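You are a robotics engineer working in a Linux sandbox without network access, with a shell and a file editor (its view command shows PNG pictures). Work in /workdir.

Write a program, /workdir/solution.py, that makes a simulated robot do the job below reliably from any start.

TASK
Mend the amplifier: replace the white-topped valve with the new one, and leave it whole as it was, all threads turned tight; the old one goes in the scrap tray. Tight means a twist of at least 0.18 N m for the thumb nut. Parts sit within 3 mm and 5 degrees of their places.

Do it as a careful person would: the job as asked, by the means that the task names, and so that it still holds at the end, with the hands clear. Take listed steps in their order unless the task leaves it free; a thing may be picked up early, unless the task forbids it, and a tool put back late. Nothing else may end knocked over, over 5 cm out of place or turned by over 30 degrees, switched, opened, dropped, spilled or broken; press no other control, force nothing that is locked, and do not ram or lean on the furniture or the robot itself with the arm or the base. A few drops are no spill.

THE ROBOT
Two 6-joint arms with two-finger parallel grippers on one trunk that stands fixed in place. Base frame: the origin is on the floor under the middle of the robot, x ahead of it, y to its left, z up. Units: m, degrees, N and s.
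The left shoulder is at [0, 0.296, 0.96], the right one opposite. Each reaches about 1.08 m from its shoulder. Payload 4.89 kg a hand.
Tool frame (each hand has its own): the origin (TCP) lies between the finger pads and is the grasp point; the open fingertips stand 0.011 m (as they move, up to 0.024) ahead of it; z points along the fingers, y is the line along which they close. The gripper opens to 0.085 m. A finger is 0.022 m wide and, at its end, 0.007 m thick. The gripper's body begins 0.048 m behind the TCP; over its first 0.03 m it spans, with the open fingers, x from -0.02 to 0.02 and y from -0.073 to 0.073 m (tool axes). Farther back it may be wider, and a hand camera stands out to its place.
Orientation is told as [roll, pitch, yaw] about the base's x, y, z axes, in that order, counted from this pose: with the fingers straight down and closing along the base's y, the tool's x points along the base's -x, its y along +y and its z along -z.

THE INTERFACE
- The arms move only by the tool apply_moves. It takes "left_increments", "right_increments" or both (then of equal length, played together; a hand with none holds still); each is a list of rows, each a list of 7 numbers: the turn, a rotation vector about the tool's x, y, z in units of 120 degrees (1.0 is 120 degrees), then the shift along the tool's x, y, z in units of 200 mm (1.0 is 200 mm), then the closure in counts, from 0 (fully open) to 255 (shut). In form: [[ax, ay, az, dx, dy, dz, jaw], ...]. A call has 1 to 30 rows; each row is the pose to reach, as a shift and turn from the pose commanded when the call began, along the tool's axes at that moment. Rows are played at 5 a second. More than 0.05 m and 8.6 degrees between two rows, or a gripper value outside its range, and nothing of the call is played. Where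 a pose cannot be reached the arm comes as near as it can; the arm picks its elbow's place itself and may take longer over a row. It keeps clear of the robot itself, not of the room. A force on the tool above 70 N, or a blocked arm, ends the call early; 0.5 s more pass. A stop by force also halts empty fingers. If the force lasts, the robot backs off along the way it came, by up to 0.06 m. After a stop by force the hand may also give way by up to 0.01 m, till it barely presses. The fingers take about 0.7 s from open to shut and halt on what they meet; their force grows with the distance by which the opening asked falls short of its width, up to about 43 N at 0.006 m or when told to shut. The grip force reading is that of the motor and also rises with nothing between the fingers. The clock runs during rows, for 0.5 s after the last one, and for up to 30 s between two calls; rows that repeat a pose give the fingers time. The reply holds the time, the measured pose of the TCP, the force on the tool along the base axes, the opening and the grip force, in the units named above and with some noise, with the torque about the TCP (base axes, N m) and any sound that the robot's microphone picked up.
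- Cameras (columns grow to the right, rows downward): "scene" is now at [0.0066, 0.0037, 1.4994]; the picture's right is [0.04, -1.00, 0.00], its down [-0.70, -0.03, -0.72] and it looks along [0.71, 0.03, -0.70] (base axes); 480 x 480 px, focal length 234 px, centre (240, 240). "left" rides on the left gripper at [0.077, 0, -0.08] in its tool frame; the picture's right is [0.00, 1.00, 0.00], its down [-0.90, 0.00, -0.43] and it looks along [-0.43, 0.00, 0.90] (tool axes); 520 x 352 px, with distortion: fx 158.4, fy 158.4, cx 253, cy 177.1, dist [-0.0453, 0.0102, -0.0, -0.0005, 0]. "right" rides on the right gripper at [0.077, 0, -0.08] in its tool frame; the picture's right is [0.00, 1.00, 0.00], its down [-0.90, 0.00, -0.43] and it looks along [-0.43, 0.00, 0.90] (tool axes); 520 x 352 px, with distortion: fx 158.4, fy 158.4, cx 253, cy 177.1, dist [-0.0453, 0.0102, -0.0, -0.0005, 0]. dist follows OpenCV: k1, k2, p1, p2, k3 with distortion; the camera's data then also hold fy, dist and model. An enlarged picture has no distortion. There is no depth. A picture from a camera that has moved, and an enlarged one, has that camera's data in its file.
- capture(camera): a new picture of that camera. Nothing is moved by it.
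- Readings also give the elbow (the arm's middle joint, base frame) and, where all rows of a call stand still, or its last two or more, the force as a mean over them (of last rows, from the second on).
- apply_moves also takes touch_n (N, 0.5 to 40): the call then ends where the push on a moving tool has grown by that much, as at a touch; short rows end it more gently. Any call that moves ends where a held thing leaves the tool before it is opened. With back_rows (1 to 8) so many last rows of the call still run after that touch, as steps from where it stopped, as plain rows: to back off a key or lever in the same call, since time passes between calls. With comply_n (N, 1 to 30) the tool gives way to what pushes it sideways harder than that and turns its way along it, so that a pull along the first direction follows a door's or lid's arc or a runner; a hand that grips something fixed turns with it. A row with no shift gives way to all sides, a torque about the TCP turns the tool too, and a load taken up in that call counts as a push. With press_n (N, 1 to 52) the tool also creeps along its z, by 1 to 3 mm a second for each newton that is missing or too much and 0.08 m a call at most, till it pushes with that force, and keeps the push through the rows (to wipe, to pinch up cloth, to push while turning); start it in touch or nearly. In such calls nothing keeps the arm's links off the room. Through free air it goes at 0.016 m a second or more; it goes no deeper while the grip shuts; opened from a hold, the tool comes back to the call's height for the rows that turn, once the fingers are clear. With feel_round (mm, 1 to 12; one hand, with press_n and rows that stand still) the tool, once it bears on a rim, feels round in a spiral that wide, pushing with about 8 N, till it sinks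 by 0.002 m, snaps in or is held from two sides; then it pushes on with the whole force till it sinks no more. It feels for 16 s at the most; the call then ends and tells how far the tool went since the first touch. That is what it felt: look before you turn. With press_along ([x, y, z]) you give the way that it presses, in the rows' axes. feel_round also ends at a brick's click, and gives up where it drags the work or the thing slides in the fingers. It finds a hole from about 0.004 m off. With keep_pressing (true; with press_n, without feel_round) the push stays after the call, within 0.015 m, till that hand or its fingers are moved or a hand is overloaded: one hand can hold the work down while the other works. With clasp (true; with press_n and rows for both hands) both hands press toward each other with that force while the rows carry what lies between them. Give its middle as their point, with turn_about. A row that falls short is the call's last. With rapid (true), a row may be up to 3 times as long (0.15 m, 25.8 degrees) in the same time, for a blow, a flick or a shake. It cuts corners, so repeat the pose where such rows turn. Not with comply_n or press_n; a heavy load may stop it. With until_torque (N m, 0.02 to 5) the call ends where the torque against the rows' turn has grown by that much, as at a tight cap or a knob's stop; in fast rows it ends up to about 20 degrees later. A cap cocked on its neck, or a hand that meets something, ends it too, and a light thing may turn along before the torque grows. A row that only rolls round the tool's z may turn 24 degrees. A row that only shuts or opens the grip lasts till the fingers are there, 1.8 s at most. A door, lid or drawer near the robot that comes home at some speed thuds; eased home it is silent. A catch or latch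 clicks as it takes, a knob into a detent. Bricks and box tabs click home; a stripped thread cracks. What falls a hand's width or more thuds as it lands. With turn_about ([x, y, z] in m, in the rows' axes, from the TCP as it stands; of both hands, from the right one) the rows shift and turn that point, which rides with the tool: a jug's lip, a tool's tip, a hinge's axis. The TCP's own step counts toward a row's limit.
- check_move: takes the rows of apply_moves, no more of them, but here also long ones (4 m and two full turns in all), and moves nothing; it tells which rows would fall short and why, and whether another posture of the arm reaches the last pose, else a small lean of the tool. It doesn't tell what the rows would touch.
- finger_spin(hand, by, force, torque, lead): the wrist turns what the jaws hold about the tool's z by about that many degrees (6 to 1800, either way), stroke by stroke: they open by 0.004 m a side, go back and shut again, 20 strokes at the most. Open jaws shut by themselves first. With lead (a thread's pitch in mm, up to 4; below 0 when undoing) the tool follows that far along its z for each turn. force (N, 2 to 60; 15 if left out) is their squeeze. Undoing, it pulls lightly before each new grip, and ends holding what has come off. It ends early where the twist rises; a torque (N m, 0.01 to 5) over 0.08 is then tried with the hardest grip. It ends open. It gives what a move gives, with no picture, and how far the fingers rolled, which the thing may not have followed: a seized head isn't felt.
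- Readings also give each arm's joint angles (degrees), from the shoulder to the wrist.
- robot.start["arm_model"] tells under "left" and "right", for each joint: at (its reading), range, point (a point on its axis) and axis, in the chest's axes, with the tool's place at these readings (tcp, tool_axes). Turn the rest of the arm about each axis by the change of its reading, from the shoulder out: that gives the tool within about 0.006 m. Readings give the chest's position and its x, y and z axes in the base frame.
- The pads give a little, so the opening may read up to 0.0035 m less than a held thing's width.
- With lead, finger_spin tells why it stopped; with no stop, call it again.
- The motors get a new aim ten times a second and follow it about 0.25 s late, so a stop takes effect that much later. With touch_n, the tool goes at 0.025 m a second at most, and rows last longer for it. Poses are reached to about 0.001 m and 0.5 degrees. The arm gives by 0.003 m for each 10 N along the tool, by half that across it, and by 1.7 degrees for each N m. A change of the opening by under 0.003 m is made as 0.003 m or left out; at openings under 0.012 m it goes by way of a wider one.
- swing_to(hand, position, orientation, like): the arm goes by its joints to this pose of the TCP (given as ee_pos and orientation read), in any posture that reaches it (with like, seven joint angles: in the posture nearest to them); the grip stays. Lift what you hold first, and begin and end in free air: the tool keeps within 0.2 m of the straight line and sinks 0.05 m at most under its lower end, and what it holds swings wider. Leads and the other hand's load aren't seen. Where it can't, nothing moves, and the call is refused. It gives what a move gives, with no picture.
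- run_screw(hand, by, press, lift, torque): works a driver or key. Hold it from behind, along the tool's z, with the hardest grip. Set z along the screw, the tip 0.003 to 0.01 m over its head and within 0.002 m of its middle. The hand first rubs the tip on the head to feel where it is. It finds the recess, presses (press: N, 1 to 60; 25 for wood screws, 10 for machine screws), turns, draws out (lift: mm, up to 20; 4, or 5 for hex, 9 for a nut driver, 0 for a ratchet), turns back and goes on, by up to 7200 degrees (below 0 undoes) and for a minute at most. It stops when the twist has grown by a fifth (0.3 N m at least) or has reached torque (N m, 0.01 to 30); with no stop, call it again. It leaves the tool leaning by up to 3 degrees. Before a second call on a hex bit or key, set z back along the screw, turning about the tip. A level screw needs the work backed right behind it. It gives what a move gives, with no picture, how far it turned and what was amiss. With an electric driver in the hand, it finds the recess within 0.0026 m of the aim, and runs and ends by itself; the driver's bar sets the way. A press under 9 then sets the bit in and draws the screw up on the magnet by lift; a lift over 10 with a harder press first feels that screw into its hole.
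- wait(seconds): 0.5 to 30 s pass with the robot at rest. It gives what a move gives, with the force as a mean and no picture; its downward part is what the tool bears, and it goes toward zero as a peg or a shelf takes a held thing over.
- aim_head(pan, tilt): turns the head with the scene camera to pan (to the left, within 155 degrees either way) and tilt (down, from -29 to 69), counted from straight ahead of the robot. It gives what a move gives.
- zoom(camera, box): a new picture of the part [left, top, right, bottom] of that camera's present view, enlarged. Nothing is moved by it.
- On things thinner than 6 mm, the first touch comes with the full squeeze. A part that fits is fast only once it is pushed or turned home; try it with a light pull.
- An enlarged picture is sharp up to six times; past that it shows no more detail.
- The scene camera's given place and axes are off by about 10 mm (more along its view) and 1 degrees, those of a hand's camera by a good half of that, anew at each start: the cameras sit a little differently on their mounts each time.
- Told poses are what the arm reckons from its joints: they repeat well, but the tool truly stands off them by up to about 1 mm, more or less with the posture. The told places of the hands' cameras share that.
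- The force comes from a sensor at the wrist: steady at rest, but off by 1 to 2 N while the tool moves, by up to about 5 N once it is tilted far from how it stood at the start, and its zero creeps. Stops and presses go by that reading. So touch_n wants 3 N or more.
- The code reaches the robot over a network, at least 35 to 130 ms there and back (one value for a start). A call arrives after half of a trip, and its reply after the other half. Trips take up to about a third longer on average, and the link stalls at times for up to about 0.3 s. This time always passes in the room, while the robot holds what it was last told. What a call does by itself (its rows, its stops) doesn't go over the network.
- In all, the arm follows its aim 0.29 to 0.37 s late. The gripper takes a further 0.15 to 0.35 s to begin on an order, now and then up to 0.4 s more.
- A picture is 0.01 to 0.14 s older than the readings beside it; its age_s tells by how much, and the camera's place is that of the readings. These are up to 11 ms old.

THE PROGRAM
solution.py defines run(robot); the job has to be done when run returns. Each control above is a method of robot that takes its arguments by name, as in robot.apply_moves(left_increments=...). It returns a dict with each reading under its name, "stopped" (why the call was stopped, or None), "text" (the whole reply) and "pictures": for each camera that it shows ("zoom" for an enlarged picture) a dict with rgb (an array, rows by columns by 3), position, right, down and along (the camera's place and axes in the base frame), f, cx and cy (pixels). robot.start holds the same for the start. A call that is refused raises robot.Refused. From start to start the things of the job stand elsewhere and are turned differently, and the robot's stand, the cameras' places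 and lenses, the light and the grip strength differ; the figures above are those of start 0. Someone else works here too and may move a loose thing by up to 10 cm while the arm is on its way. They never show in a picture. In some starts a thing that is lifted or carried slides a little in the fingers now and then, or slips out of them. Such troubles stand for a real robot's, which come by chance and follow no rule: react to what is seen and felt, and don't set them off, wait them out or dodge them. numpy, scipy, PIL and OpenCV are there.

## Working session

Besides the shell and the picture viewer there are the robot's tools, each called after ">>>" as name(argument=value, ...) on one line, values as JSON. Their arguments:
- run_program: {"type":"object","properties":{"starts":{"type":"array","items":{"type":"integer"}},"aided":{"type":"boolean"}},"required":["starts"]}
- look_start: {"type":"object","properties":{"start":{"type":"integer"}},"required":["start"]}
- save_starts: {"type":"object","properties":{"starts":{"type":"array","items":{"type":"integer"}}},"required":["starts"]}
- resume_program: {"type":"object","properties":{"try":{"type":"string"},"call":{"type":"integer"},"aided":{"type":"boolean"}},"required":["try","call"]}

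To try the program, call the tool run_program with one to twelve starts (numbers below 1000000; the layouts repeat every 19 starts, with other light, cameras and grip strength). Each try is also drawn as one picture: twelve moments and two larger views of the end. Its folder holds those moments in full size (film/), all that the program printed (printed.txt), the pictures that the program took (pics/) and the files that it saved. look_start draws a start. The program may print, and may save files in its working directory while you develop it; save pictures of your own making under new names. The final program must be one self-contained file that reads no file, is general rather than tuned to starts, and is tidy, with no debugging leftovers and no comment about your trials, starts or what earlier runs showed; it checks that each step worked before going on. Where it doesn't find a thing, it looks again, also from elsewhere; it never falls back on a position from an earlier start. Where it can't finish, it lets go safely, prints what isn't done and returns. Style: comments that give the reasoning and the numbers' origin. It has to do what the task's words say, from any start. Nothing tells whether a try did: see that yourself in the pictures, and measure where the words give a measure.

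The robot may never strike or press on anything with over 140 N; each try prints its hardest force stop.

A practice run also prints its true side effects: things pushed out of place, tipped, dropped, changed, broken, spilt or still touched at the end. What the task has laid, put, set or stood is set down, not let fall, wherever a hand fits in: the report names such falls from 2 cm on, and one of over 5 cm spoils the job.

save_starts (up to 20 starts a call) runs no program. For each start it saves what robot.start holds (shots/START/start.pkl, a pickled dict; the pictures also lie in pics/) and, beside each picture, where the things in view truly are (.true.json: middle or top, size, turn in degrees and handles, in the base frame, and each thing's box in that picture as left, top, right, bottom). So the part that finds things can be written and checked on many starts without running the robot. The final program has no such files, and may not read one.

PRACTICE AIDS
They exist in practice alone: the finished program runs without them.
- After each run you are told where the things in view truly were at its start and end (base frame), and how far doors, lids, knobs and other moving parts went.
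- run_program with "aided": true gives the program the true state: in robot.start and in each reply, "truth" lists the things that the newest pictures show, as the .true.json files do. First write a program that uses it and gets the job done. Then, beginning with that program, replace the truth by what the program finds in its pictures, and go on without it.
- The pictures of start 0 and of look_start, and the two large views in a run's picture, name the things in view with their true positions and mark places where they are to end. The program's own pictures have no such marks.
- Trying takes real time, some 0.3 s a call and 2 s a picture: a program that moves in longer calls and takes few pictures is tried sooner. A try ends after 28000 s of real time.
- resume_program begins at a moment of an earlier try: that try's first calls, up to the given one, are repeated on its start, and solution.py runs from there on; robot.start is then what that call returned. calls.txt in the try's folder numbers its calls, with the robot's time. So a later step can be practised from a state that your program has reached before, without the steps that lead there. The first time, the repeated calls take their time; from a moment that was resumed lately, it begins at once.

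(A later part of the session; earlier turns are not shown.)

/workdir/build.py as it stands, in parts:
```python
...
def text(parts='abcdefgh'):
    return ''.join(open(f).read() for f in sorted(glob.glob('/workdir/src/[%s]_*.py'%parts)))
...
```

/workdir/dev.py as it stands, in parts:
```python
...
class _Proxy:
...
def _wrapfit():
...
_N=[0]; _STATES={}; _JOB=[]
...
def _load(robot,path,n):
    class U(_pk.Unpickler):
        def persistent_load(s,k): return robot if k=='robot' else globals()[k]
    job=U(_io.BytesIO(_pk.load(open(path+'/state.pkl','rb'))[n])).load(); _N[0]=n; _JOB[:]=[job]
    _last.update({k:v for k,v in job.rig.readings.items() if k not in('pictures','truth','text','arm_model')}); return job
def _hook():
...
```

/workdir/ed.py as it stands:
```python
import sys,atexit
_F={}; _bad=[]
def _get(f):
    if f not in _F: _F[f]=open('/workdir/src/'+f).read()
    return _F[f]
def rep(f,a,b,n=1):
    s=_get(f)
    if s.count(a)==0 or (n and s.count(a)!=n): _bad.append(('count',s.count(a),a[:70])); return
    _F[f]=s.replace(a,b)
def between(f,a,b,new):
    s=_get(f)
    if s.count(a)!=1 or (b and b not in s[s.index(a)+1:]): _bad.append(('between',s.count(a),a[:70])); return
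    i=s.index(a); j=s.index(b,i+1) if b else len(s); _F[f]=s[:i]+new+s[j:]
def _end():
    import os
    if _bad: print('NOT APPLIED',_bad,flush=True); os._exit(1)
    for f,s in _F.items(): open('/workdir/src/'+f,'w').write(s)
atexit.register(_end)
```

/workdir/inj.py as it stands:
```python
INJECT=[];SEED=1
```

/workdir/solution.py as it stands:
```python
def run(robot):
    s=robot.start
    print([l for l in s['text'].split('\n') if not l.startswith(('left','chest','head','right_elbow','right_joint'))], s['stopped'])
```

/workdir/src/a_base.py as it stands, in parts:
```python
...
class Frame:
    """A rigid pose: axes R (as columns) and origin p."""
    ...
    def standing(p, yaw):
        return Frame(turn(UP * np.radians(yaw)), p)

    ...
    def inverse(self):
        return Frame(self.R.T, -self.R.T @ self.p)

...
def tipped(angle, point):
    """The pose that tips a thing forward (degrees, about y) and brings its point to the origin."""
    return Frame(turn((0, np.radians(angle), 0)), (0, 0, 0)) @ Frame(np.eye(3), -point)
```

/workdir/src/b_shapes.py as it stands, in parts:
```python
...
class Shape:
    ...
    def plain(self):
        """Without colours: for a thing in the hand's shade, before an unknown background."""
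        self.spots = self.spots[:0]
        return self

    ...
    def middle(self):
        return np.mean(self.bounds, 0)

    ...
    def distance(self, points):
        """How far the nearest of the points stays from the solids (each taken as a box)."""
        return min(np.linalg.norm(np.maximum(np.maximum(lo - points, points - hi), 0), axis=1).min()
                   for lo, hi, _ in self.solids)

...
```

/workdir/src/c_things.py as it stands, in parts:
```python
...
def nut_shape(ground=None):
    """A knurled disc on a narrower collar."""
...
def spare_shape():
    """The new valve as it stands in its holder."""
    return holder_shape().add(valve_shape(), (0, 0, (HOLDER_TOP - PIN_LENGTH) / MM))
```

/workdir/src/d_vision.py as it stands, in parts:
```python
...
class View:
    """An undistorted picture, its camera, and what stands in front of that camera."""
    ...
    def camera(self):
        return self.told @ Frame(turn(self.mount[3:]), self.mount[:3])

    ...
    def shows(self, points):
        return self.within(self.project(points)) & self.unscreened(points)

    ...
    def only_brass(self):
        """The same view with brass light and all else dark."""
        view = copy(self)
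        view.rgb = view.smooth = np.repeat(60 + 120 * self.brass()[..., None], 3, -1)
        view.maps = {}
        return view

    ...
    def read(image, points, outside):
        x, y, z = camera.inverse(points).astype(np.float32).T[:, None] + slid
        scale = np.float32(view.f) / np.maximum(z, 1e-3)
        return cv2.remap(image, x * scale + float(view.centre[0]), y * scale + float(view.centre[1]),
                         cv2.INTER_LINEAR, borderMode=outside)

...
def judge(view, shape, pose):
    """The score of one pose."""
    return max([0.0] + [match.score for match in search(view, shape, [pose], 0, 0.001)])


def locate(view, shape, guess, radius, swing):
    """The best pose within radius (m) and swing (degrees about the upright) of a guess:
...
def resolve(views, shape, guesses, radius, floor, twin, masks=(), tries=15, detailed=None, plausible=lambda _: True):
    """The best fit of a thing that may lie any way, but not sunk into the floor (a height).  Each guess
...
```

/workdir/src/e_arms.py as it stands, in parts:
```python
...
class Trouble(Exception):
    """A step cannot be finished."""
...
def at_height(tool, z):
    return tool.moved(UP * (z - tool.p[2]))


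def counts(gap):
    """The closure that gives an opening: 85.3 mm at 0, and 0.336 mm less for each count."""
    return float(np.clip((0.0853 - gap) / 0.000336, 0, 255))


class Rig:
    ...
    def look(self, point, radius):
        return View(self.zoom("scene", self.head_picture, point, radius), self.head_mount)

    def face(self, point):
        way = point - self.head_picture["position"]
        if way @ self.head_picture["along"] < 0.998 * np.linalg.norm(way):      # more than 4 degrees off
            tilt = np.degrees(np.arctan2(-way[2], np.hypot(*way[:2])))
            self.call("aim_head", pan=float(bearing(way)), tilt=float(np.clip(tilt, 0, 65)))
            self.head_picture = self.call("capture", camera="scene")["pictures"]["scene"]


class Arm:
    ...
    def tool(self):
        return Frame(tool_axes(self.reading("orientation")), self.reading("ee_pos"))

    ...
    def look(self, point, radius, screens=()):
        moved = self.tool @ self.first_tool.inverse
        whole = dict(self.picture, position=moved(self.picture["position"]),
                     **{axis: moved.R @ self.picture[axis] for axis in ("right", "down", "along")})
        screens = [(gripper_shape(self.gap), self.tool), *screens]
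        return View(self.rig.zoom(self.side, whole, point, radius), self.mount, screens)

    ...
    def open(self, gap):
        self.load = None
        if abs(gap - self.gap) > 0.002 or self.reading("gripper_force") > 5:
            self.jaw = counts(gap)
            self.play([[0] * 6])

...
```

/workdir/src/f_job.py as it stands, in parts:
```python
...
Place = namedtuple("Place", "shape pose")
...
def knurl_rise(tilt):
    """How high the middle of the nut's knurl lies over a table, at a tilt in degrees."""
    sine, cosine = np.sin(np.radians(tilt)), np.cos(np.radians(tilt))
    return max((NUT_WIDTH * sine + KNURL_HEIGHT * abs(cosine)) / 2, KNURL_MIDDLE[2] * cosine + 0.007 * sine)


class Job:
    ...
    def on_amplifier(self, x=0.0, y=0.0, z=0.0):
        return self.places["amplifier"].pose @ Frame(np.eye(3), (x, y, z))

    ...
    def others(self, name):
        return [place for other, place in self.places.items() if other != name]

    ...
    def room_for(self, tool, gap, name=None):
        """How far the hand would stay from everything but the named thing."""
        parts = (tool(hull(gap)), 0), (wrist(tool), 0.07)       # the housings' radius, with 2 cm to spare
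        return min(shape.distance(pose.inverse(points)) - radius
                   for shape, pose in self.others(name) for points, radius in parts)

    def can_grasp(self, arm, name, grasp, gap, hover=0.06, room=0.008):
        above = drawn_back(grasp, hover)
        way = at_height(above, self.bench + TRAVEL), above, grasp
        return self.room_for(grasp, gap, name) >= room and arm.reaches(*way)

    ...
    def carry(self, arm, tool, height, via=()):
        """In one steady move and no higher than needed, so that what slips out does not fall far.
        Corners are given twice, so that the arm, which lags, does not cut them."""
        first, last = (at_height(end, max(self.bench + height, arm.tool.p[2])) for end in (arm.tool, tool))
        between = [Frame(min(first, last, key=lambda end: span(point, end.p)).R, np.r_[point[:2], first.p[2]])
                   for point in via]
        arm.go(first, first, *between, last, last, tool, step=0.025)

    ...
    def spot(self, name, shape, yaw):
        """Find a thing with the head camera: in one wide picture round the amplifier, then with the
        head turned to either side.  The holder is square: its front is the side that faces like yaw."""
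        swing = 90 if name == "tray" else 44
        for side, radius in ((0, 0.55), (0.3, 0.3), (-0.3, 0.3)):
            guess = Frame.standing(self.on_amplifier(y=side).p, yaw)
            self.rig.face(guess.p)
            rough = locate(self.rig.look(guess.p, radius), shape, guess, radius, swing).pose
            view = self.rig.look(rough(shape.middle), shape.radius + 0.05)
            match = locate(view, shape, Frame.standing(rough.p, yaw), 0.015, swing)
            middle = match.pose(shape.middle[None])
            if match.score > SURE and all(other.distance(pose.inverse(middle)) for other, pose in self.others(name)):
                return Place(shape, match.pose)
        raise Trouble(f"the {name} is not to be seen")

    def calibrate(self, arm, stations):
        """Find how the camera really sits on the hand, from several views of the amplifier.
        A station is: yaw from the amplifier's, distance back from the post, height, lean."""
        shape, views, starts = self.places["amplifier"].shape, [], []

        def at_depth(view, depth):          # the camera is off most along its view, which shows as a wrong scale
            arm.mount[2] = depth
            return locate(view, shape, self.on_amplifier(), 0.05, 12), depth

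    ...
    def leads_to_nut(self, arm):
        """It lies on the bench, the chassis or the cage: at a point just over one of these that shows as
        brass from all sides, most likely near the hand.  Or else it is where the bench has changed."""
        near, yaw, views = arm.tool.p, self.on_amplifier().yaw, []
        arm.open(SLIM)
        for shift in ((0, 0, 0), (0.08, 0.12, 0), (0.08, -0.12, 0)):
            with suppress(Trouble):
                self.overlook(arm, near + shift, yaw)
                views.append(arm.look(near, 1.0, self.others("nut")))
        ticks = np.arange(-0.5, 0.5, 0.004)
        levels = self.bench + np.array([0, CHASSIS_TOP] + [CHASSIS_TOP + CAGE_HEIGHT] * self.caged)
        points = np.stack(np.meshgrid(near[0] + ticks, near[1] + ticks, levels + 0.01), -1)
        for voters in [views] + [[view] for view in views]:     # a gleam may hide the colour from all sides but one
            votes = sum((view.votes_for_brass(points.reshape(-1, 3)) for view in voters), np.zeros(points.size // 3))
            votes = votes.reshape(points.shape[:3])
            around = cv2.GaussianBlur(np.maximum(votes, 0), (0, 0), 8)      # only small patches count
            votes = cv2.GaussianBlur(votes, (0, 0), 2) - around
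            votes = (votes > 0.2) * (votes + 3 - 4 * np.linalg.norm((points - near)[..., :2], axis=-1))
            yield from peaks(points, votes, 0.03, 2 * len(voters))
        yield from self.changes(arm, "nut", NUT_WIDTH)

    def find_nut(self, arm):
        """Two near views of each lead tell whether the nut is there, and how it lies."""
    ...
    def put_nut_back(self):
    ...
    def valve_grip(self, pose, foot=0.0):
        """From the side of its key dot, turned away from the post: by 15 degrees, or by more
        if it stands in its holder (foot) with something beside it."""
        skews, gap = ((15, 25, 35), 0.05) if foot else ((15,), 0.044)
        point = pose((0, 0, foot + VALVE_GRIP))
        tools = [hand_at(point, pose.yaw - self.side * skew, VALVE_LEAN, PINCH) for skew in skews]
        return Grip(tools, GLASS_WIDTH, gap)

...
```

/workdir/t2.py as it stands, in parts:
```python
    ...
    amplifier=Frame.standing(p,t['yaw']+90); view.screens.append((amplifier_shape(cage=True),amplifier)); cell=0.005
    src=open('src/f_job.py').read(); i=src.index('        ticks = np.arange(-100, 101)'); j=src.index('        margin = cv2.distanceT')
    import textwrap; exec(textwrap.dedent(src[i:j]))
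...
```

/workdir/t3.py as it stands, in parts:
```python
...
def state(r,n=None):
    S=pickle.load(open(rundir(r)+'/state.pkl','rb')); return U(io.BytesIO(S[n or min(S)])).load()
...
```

```bash
cd /workdir && cat > st.py <<'E'
import build,json,pickle,io,glob
exec(build.text())
def load(path,n,robot=None):
    class U(pickle.Unpickler):
        def persistent_load(s,k): return robot if k=='robot' else globals()[k]
    return U(io.BytesIO(pickle.load(open(path+'/state.pkl','rb'))[n])).load()
def pic(path,k):
    f=glob.glob(f'{path}/pics/{k:03d}_*.json')[0]; d=json.load(open(f)); d['rgb']=cv2.imread(f[:-4]+'png')[...,::-1]
    for a in('position','right','down','along'): d[a]=np.array(d[a])
    return d
E
ls runs/057_start197/pics | grep png | head -22 | tr '\n' ' '; echo; head -30 runs/057_start197/calls.txt | awk '{printf "%s:%s:%s ", $1,$2,substr($4,1,5)}'
cat > t30.py <<'E'
exec(open('/workdir/st.py').read())
job=load('/workdir/runs/058_start197',113); arm=job.rig.left
print(); print({k:(np.round(v.pose.p,3),round(v.pose.yaw,1)) for k,v in job.places.items()}); print(np.degrees(arm.joints).round(0), np.degrees(arm.limits).round(0).tolist())
foot=HOLDER_TOP-PIN_LENGTH
base=job.places['new valve']
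for dx,dy,dyaw in [(0,0,0),(.01,0,0),(.02,0,0),(0,.02,0),(0,0,10),(0,0,-10),(0,0,20),(0,0,-20),(0,0,-45),(0,0,45),(0,0,-90)]:
    pose=Frame.standing(base.pose.p+(dx,dy,0),base.pose.yaw+dyaw); g=job.valve_grip(pose,foot)
    print(dx,dy,dyaw,[(round(job.room_for(t,g.gap,'new valve')*1000), job.can_grasp(arm,'new valve',t,g.gap,0.06,room=-1)) for t in g.tools])
E
python3 t30.py
```

```text
000_left.png 000_right.png 000_scene.png 001_zoom.png 002_zoom.png 007_scene.png 008_zoom.png 010_zoom.png 013_zoom.png 016_zoom.png 018_zoom.png 019_zoom.png 020_zoom.png 021_zoom.png 023_zoom.png 024_zoom.png 028_zoom.png 031_zoom.png 033_zoom.png 103_zoom.png 106_zoom.png 117_zoom.png 
1:0.1:zoom 2:3.8:zoom 3:6.3:apply 4:8.0:apply 5:9.2:aim_h 6:9.3:captu 7:9.4:zoom 8:12.5:apply 9:12.6:zoom 10:15.9:apply 11:16.0:zoom 12:21.1:apply 13:21.2:zoom 14:25.3:apply 15:25.4:zoom 16:25.8:zoom 17:25.9:zoom 18:27.7:zoom 19:27.9:zoom 20:35.7:zoom 21:37.4:apply 22:39.2:apply 23:39.2:zoom 24:41.7:apply 25:41.7:zoom 26:43.8:apply 27:43.9:zoom 28:45.9:apply 29:46.8:apply 30:48.9:apply 
{'amplifier': (array([ 0.713, -0.182,  0.849]), np.float64(-29.9)), 'tray': (array([0.764, 0.24 , 0.848]), np.float64(27.6)), 'new valve': (array([0.803, 0.089, 0.851]), np.float64(-9.5)), 'nut': (array([ 0.675, -0.414,  0.849]), np.float64(0.0)), 'cage': (array([ 0.787, -0.501,  0.849]), np.float64(0.5))}
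[  16.   30.  103.  176.  123. -150.] [[-167.0, 167.0], [-92.0, 109.0], [22.0, 161.0], [-63.0, 270.0], [-167.0, 167.0], [-172.0, 172.0]]
0 0 0 [(55, True), (49, True), (50, True)]
0.01 0 0 [(52, True), (49, True), (49, True)]
0.02 0 0 [(50, True), (50, True), (49, True)]
0 0.02 0 [(52, True), (49, True), (49, True)]
0 0 10 [(66, True), (55, True), (49, True)]
0 0 -10 [(49, True), (50, True), (50, True)]
0 0 20 [(72, True), (66, True), (55, True)]
0 0 -20 [(50, True), (50, True), (50, True)]
0 0 -45 [(52, True), (50, True), (49, True)]
0 0 45 [(76, True), (74, True), (73, True)]
0 0 -90 [(50, True), (54, False), (64, False)]
```

```bash
cd /workdir && cat > t31.py <<'E'
exec(open('/workdir/st.py').read())
job=load('/workdir/runs/058_start197',113); P='/workdir/runs/057_start197'
amp=job.on_amplifier(); print('mount',job.rig.head_mount.round(4))
for k in (19,20,21,23,24): print(k, pic(P,k)['f'], pic(P,k)['position'])
shape=spare_shape(); yaw=amp.yaw
for a,b in((21,23),(23,24)):
    v=View(pic(P,a),job.rig.head_mount); r=locate(v,shape,Frame.standing(amp.p,yaw),0.55,44); print(a,r.score,r.pose.p.round(3),r.pose.yaw)
    v=View(pic(P,b),job.rig.head_mount); m=locate(v,shape,Frame.standing(r.pose.p,yaw),0.015,44); print(b,m.score,m.pose.p.round(3),m.pose.yaw)
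ims=[cv2.resize(pic(P,k)['rgb'][...,::-1],(380,380)) for k in (20,21,23,24)]
cv2.imwrite('/workdir/v.png',np.hstack(ims))
E
python3 t31.py; cat > solution.py <<'E'
def run(robot):
    s=robot.start
    print([l for l in s['text'].split('\n') if l.startswith(('left'))], s['stopped'])
E
```

```text
mount [ 0.0024  0.0009 -0.0048 -0.0052  0.0147 -0.0063]
19 783.5 [ 0.0065 -0.0197  1.5027]
20 424.3 [ 0.0065 -0.0197  1.5027]
21 1214.5 [ 0.0065 -0.0197  1.5027]
23 424.3 [ 0.0065 -0.0197  1.5027]
24 1214.5 [ 0.0065 -0.0197  1.5027]
21 0.6787453293800354 [0.805 0.089 0.849] -9.456605443375192
23 0.47263452410697937 [0.804 0.089 0.849] -8.075383624538466
23 0.47292256355285645 [0.804 0.089 0.849] -8.143311759121932
24 0.0 [0.804 0.089 0.849] -29.862408590576752
```

>>> resume_program(try="057_start197", call=114)

```text
start 197: the program ran to its end; ended at 224 s after 0 calls; force stops 0; side effects: none; picture: runs/062_start197/film.png
truly, at the start (base frame, m): guitar amplifier middle [0.731, -0.193, 0.926], turned -120.0 degrees; valve cage middle [0.713, -0.182, 0.948], turned -120.0 degrees; brown output valve middle [0.692, -0.22, 0.934], turned -120.0 degrees; new valve middle [0.801, 0.091, 0.904], turned -100.0 degrees; thumb nut middle [0.713, -0.182, 0.998], turned -120.0 degrees; white-topped valve middle [0.735, -0.145, 0.937], turned -120.0 degrees; scrap top [0.762, 0.239, 0.854], turned -63.0 degrees
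truly, at the end (base frame, m): guitar amplifier middle [0.731, -0.193, 0.926], turned -120.0 degrees; valve cage middle [0.76, -0.509, 0.893], turned -90.0 degrees; brown output valve middle [0.692, -0.22, 0.934], turned -120.0 degrees; new valve middle [0.801, 0.091, 0.904], turned -100.0 degrees; thumb nut middle [0.665, -0.431, 0.857], turned 84.0 degrees; white-topped valve middle [0.762, 0.234, 0.87], turned 117.0 degrees; scrap top [0.762, 0.239, 0.854], turned -63.0 degrees; scrap tray middle [0.762, 0.239, 0.865], turned -63.0 degrees; valve holder middle [0.801, 0.091, 0.861], turned -100.0 degrees; fret wire box middle [0.99, 0.18, 0.863], turned -93.0 degrees; d string tuning key middle [1.019, 0.069, 0.872], turned to 0.0 degrees (shut -3600.0, open 1080.0); offcut dish middle [0.955, -0.03, 0.871], turned -90.0 degrees; a string tuning key middle [1.019, 0.029, 0.872], turned to 0.0 degrees (shut -3600.0, open 1080.0)
truly, parts that move: d string tuning key turns from -3600 (shut) to 1080 (open) degrees: 0 at the start, 0 to 0 on the way, 0 at the end; a string tuning key turns from -3600 (shut) to 1080 (open) degrees: 0 at the start, 0 to 0 on the way, 0 at the end
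['left_ee_pos: [0.7403, 0.2241, 0.977]', 'left_orientation: [0.3, 52.0, -152.0]', 'left_ft_force: [-1.3, -0.4, -1.2]', 'left_ft_torque: [0.12, -0.14, -0.06]', 'left_finger_gap: 0.0441', 'left_gripper_force: 0.1', 'left_joint angles: [15.9, 30.0, 0.0, 103.6, 176.4, 122.9, -149.5]', 'left_elbow: [0.2618, 0.3551, 1.3281]', "left joints allow a turn about the tool's z of: [20.0, -320.0]"] None
```

View /workdir/v.png

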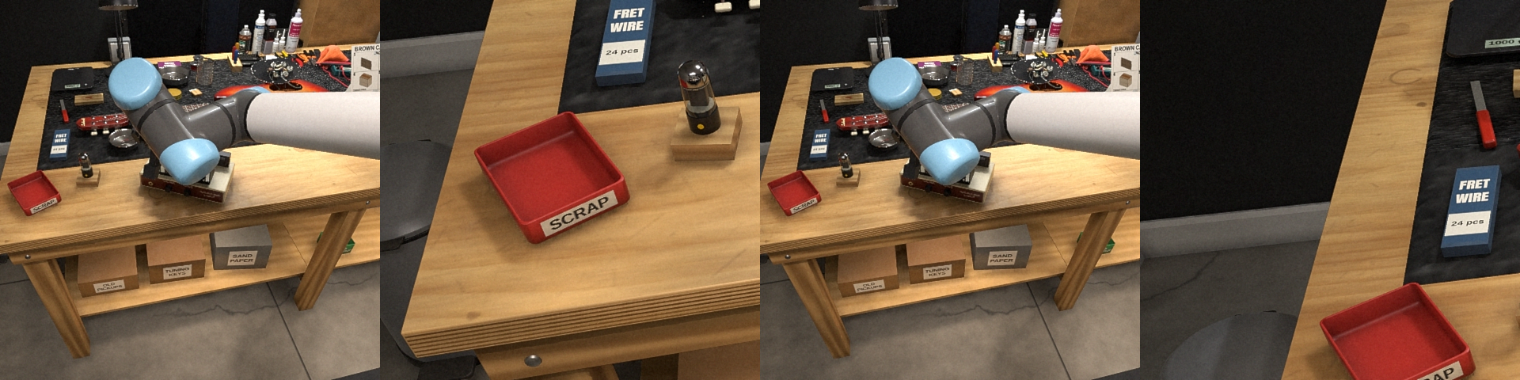

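```bash
cd /workdir && sed -n '/^def search/,/^def resolve/p' src/d_vision.py
```

```text
def search(view, shape, poses, radius, step):
    """Slide the shape over a level square round each pose.  A place scores up to 1, half for
    edges that run the right way and half for colours that differ as the model's do."""
    ticks = np.arange(-round(radius / step), round(radius / step) + 1) * step
    shifts = np.stack(np.meshgrid(ticks, ticks, [0.0]), -1).reshape(-1, 3)
    camera, matches = view.camera, []
    slid = (shifts @ camera.R).astype(np.float32).T[:, :, None]

    def read(image, points, outside):
        x, y, z = camera.inverse(points).astype(np.float32).T[:, None] + slid
        scale = np.float32(view.f) / np.maximum(z, 1e-3)
        return cv2.remap(image, x * scale + float(view.centre[0]), y * scale + float(view.centre[1]),
                         cv2.INTER_LINEAR, borderMode=outside)

    for pose in poses:
        tone, direction = view.features(0.6 * step * view.f / np.linalg.norm(pose.p - camera.p))
        points, normals = view.facing_edges(shape, pose, most=300 if radius > 0.02 else None)
        spots = view.facing_spots(shape, pose)
        if radius <= 0.02:                  # in a narrow search it is known what stays out of sight
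            keep = view.shows(points)
            points, normals, spots = points[keep], normals[keep], spots[view.shows(pose(spots[:, :3]))]
        if len(points) < 15:
            continue
        doubled = np.c_[normals[:, 0] ** 2 - normals[:, 1] ** 2, 2 * normals.prod(1)].astype(np.float32)
        score = read(direction, points, cv2.BORDER_CONSTANT).reshape(len(shifts), -1) @ doubled.ravel() / len(points)
        model = tones(spots[:, 3:])
        if len(spots) >= 5 and model.std(0).sum() > 0.3:    # colours tell something only where they differ
            seen = read(tone, pose(spots[:, :3]), cv2.BORDER_REPLICATE)
            sums, model = np.ones(len(spots), np.float32) @ seen, (model - model.mean(0)).ravel()
            seen = seen.reshape(len(shifts), -1)
            spread = np.einsum("gn,gn->g", seen, seen) - (sums ** 2).sum(1) / len(spots)
            score = score / 2 + seen @ model / (spread + model @ model + 0.01)
        else:
            score -= 0.15                   # edges alone match better by chance
        matches.append(Match(float(score.max()), pose.moved(shifts[score.argmax()])))
    return sorted(matches, key=lambda match: -match.score)


def judge(view, shape, pose):
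    """The score of one pose."""
    return max([0.0] + [match.score for match in search(view, shape, [pose], 0, 0.001)])


def locate(view, shape, guess, radius, swing):
    """The best pose within radius (m) and swing (degrees about the upright) of a guess:
    a coarse search, a fine one round its best three places, and then the edge fit."""
    def swung(pose, limit, step):
        n = int(np.ceil(limit / step))
        return [pose.moved(rotation=UP * np.radians(k * limit / max(n, 1))) for k in range(-n, n + 1)]

    step, swing = shape.grain, min(swing, shape.period / 2)
    angle = np.degrees(1.5 * step / shape.radius)
    tiles = int(np.ceil(radius / 0.11))     # what a thing shows of itself changes little over 0.1 m
    ticks = (np.arange(tiles) - (tiles - 1) / 2) * 2 * radius / tiles
    centres = [guess.moved((x, y, 0)) for x in ticks for y in ticks if np.hypot(x, y) <= radius]
    coarse = search(view, shape, [p for c in centres for p in swung(c, swing, angle)], radius / tiles, step)
    leads = []
    for match in coarse:
        if len(leads) < 3 and all(span(match.pose.p, lead.p) > 3 * step for lead in leads):
            leads.append(match.pose)
    results = [Match(0.0, guess)]
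    for lead in leads:
        for match in search(view, shape, swung(lead, min(swing, angle), angle / 3), step, step / 4)[:1]:
            pose = fit([view], shape, match.pose, ((0.01, 0.01, 0.001), (0, 0, min(swing, 10)))).pose
            results.append(Match(judge(view, shape, pose), pose))
    return max(results, key=lambda match: match.score)


def resolve(views, shape, guesses, radius, floor, twin, masks=(), tries=15, detailed=None, plausible=lambda _: True):
```

```bash
cd /workdir && cat > t32.py <<'E'
exec(open('/workdir/st.py').read())
import os
job=load('/workdir/runs/058_start197',113); P='/workdir/runs/057_start197'; amp=job.on_amplifier(); shape=spare_shape()
v=View(pic(P,24),job.rig.head_mount); ray=v.camera.R@np.r_[(v.size/2-v.centre)/v.f,1]; p=v.camera.p+ray*(0.85+shape.middle[2]-v.camera.p[2])/ray[2]; p[2]=0.85
m=locate(v,shape,Frame.standing(p,amp.yaw),0.015,44); print('false',p.round(3),m.score,m.pose.p.round(3),m.pose.yaw)
R={'v':[], 't':[]}
for d in sorted(glob.glob('/workdir/runs/04[4-9]*')+glob.glob('/workdir/runs/05*')):
    if not os.path.exists(d+'/log.pkl'): continue
    L=[e for e in pickle.load(open(d+'/log.pkl','rb')) if e['kind']=='locate' and e['tag'].endswith('spot')]
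    for a,b in zip(L[::2],L[1::2]):
        k='t' if b['swing']==90 else 'v'
        R[k].append((round(b['score'],2),round(a['score'],2),a['radius'],d[-3:],b['tag'].split('/')[0][:4]))
for k in R:
    s=sorted(R[k]); print(k,len(s),s[:12],np.percentile([x[0] for x in s],[10,50,90]),np.percentile([x[1] for x in s],[0,10,50,90]))
E
python3 t32.py
```

```text
false [1.008 0.323 0.85 ] 0.24397873878479004 [1.007 0.331 0.85 ] 19.400860167509624
v 117 [(0.56, 0.41, 0.55, '136', 'surv'), (0.62, 0.43, 0.55, '113', 'surv'), (0.62, 0.43, 0.55, '129', 'surv'), (0.62, 0.44, 0.55, '107', 'surv'), (0.62, 0.44, 0.55, '170', 'surv'), (0.62, 0.44, 0.55, '174', 'surv'), (0.62, 0.45, 0.55, '148', 'surv'), (0.63, 0.42, 0.55, 't41', 'surv'), (0.63, 0.43, 0.55, '155', 'surv'), (0.63, 0.44, 0.55, '175', 'surv'), (0.63, 0.46, 0.55, '156', 'surv'), (0.64, 0.46, 0.55, 't80', 'surv')] [0.646 0.68  0.71 ] [0.4  0.43 0.46 0.5 ]
t 115 [(0.78, 0.82, 0.55, '173', 'surv'), (0.79, 0.92, 0.55, '115', 'surv'), (0.84, 0.85, 0.55, '134', 'surv'), (0.84, 0.86, 0.55, '163', 'surv'), (0.84, 0.91, 0.55, 't40', 'surv'), (0.85, 0.83, 0.55, 't52', 'surv'), (0.85, 0.85, 0.55, '153', 'surv'), (0.85, 0.87, 0.55, '122', 'surv'), (0.86, 0.83, 0.55, '111', 'surv'), (0.86, 0.85, 0.55, '144', 'surv'), (0.86, 0.85, 0.55, 't46', 'surv'), (0.86, 0.86, 0.55, 't44', 'surv')] [0.86 0.89 0.93] [0.82 0.85 0.91 0.94]
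```

```bash
cd /workdir && cat > t33.py <<'E'
exec(open('/workdir/st.py').read())
job=load('/workdir/runs/058_start197',113); P='/workdir/runs/057_start197'; amp=job.on_amplifier(); shape=spare_shape()
v=View(pic(P,24),job.rig.head_mount); w=View(pic(P,23),job.rig.head_mount); out=[]
for x in np.arange(0.94,1.1,0.03):
    for y in np.arange(0.26,0.40,0.03):
        m=locate(v,shape,Frame.standing((x,y,amp.p[2]),amp.yaw),0.015,44); out.append((round(m.score,2),m.pose.p.round(3).tolist(),round(m.pose.yaw),round(judge(w,shape,m.pose),2)))
print(sorted(out,reverse=True)[:4])
for d in [(0,0,0),(0.001,0,0),(0,0.001,0),(0,0,0.001),(0,0,-0.001),(-.001,-.001,0),(0.002,0.002,0),(0,0,0.002)]:
    r=locate(w,shape,Frame.standing(amp.p+d,amp.yaw),0.55,44); print(d,round(r.score,2),r.pose.p.round(3),round(r.pose.yaw))
E
python3 t33.py
```

```text
[(0.41, [1.042, 0.35, 0.849], -80, 0.47), (0.41, [1.042, 0.35, 0.849], -80, 0.47), (0.33, [1.096, 0.35, 0.849], -83, 0.37), (0.32, [1.042, 0.362, 0.849], -83, 0.41)]
(0, 0, 0) 0.47 [0.804 0.089 0.849] -8
(0.001, 0, 0) 0.47 [0.804 0.089 0.849] -8
(0, 0.001, 0) 0.47 [0.804 0.089 0.849] -8
(0, 0, 0.001) 0.47 [0.803 0.089 0.85 ] -8
(0, 0, -0.001) 0.47 [0.805 0.089 0.848] -8
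(-0.001, -0.001, 0) 0.47 [0.804 0.089 0.849] -8
(0.002, 0.002, 0) 0.47 [0.804 0.089 0.849] -8
(0, 0, 0.002) 0.47 [0.802 0.089 0.851] -8
```

```bash
cd /workdir && cat > p1.py <<'E'
from ed import *
between('f_job.py','        swing = 90 if name == "tray" else 44','    def calibrate(','''        swing, best = 90 if name == "tray" else 44, Match(SURE, None)
        for side, radius in ((0, 0.55), (0.3, 0.3), (-0.3, 0.3)):
            guess = Frame.standing(self.on_amplifier(y=side).p, yaw)
            self.rig.face(guess.p)
            rough = locate(self.rig.look(guess.p, radius), shape, guess, radius, swing).pose
            view = self.rig.look(rough(shape.middle), shape.radius + 0.05)
            match = locate(view, shape, Frame.standing(rough.p, yaw), 0.015, swing)
            if all(other.distance(pose.inverse(match.pose(shape.middle[None]))) for other, pose in self.others(name)):
                best = max(best, match, key=lambda entry: entry.score)
            if best.score > 0.55:           # among a whole bench's clutter, chance reaches a little over SURE
                break
        if not best.pose:
            raise Trouble(f"the {name} is not to be seen")
        return Place(shape, best.pose)

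''')
rep('f_job.py','''        first, last = (at_height(end, max(self.bench + height, arm.tool.p[2])) for end in (arm.tool, tool))
''','''        first, last = (at_height(end, max(self.bench + height, arm.tool.p[2], tool.p[2])) for end in (arm.tool, tool))
''')
rep('f_job.py','''        """It lies on the bench, the chassis or the cage: at a point just over one of these that shows as
        brass from all sides, most likely near the hand.  Or else it is where the bench has changed."""''',
'''        """It lies on the bench, the chassis, the cage or the post's tip: at a point just over one of these that
        shows as brass from all sides, most likely near the hand.  Or else it is where the bench has changed."""''')
rep('f_job.py','''        levels = self.bench + np.array([0, CHASSIS_TOP] + [CHASSIS_TOP + CAGE_HEIGHT] * self.caged)
        points = np.stack(np.meshgrid(near[0] + ticks, near[1] + ticks, levels + 0.01), -1)
''','''        levels = self.bench + np.array([0.01, CHASSIS_TOP + 0.01] + [POST_TOP + 0.002] * self.caged)
        points = np.stack(np.meshgrid(near[0] + ticks, near[1] + ticks, levels), -1)
''')
E
python3 p1.py; grep -n "def hides" -A16 src/b_shapes.py; cat > t34.py <<'E'
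exec(open('/workdir/st.py').read())
S=pickle.load(open('/workdir/runs/058_start193/state.pkl','rb')); print(list(S))
job=load('/workdir/runs/058_start193',max(S)); P='/workdir/runs/057_start193'; arm=job.rig.right
job.places.pop('nut',None)
views=[View(pic(P,k),arm.mount,job.others('nut')) for k in (218,220,222,224,226)]
for z in (0.151,0.154):
    point=job.on_amplifier(0.001,0.001).p; point[2]=job.bench+z; print(z,[v.shows(point[None])[0] for v in views])
shape, flipped = nut_shape().plain(), Frame(TOOL_DOWN, 2 * KNURL_MIDDLE)
guesses = [Frame.standing(point + (knurl_rise(tilt) - 0.01) * UP, way) @ tipped(tilt, KNURL_MIDDLE) for tilt in (0, 25, 50, 70, 90, 110, 130, 155, 180) for way in range(0, 360, 20 if tilt % 180 else 360)]
for vs in (views[:2],views[2:4],views[3:]):
    f=resolve(vs,shape,guesses,0.02,job.bench,flipped,[v.only_brass() for v in vs],15); print(round(f.quality,2),f.pose.p.round(4),round(f.pose.tilt,1))
E
python3 t34.py
```

```text
120:    def hides(self, eye, points):
121-        """Which points lie behind a solid.  The solids are taken 0.3 mm small,
122-        so that they do not hide their own surface."""
123-        lo, hi, rounded = (np.array(column) for column in zip(*self.solids))
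124-        lo, hi, rays = lo + 0.3 * MM - eye, hi - 0.3 * MM - eye, (points - eye + 1e-12).T
125-        enter, leave = 0, 1
126-        for k in range(3):
127-            a, b = lo[:, k:k + 1] / rays[k], hi[:, k:k + 1] / rays[k]
128-            enter, leave = np.maximum(enter, np.minimum(a, b)), np.minimum(leave, np.maximum(a, b))
129-        axis, radius = (lo + hi)[rounded, :2] / 2, (hi - lo)[rounded, :1] / 2
130-        a, b = rays[0] ** 2 + rays[1] ** 2, axis @ rays[:2]
131-        root = np.sqrt(np.maximum(b * b - a * ((axis ** 2).sum(1, keepdims=True) - radius ** 2), 0))
132-        enter[rounded] = np.maximum(enter[rounded], (b - root) / a)
133-        leave[rounded] = np.minimum(leave[rounded], (b + root) / a)
134-        return (enter < leave).any(0)
135-
136-
[76, 89, 114, 141, 162]
0.151 [np.False_, np.False_, np.False_, np.False_, np.False_]
0.154 [np.True_, np.True_, np.True_, np.True_, np.True_]
0.86 [ 0.6582 -0.0603  0.9992] 0.4
0.87 [ 0.6584 -0.06    0.9989] 0.2
0.87 [ 0.6584 -0.0602  0.999 ] 0.4
```

```bash
cd /workdir && cp runs/058_start193/state.pkl /tmp/state.pkl && cat > res.py <<'E'
def run(robot):
    _wrapfit(); _hook(); r=_Proxy(robot)
    job=_load(r,'/workdir/runs/058_start193',162); job.rig.readings=robot.start; arm=job.top_hand
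    arm.jaw=counts(0.017); arm.load=None; job.places.pop('nut'); _N[0]=172
    try:
        job.find_nut(arm); print(job.places['nut'].pose.p); job.put_nut_back(); print('done')
    except Exception as e: print('CRASH',repr(e),[f'{f.name}:{f.lineno}' for f in _tb.extract_tb(e.__traceback__)][-5:])
    finally: _pk.dump(_LOG,open('log.pkl','wb'))
E
python3 build.py inj.py dev.py res.py
```

```text
2043 lines
```

>>> resume_program(try="057_start193", call=172)

```text
start 193: the program ran to its end; ended at 492 s after 73 calls; force stops 0; side effects: none; picture: runs/063_start193/film.png
truly, at the start (base frame, m): guitar amplifier middle [0.678, -0.069, 0.926], turned -114.0 degrees; valve cage middle [0.659, -0.061, 0.948], turned -114.0 degrees; brown output valve middle [0.642, -0.1, 0.934], turned -114.0 degrees; new valve middle [0.667, 0.138, 0.904], turned -82.0 degrees; thumb nut middle [0.659, -0.061, 0.998], turned -114.0 degrees; white-topped valve middle [0.676, -0.021, 0.937], turned -114.0 degrees; scrap top [0.746, 0.277, 0.854], turned -78.0 degrees; valve holder middle [0.667, 0.138, 0.861], turned -82.0 degrees; scrap tray middle [0.746, 0.277, 0.865], turned -78.0 degrees
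truly, at the end (base frame, m): guitar amplifier middle [0.678, -0.069, 0.926], turned -114.0 degrees; valve cage middle [0.659, -0.06, 0.948], turned -114.0 degrees; brown output valve middle [0.642, -0.1, 0.934], turned -114.0 degrees; new valve middle [0.676, -0.021, 0.937], turned -114.0 degrees; thumb nut middle [0.659, -0.061, 0.998], turned 85.0 degrees; white-topped valve middle [0.748, 0.275, 0.87], turned 102.0 degrees; scrap top [0.746, 0.277, 0.854], turned -78.0 degrees
truly, parts that move: tuner power key slides from 0 (shut) to 2 (open) mm: -0 at the start, -0 to -0 on the way, -0 at the end; a string tuning key turns from -3600 (shut) to 1080 (open) degrees: 0 at the start, 0 to 0 on the way, 0 at the end; d string tuning key turns from -3600 (shut) to 1080 (open) degrees: 0 at the start, 0 to 0 on the way, 0 at the end; low e string tuning key turns from -3600 (shut) to 1080 (open) degrees: 0 at the start, 0 to 0 on the way, 0 at the end
[ 0.65819238 -0.06021411  0.99912884]
done
```

```bash
cd /workdir && python3 build.py inj.py dev.py && cat inj.py
```

```text
2033 lines
INJECT=[];SEED=1
```

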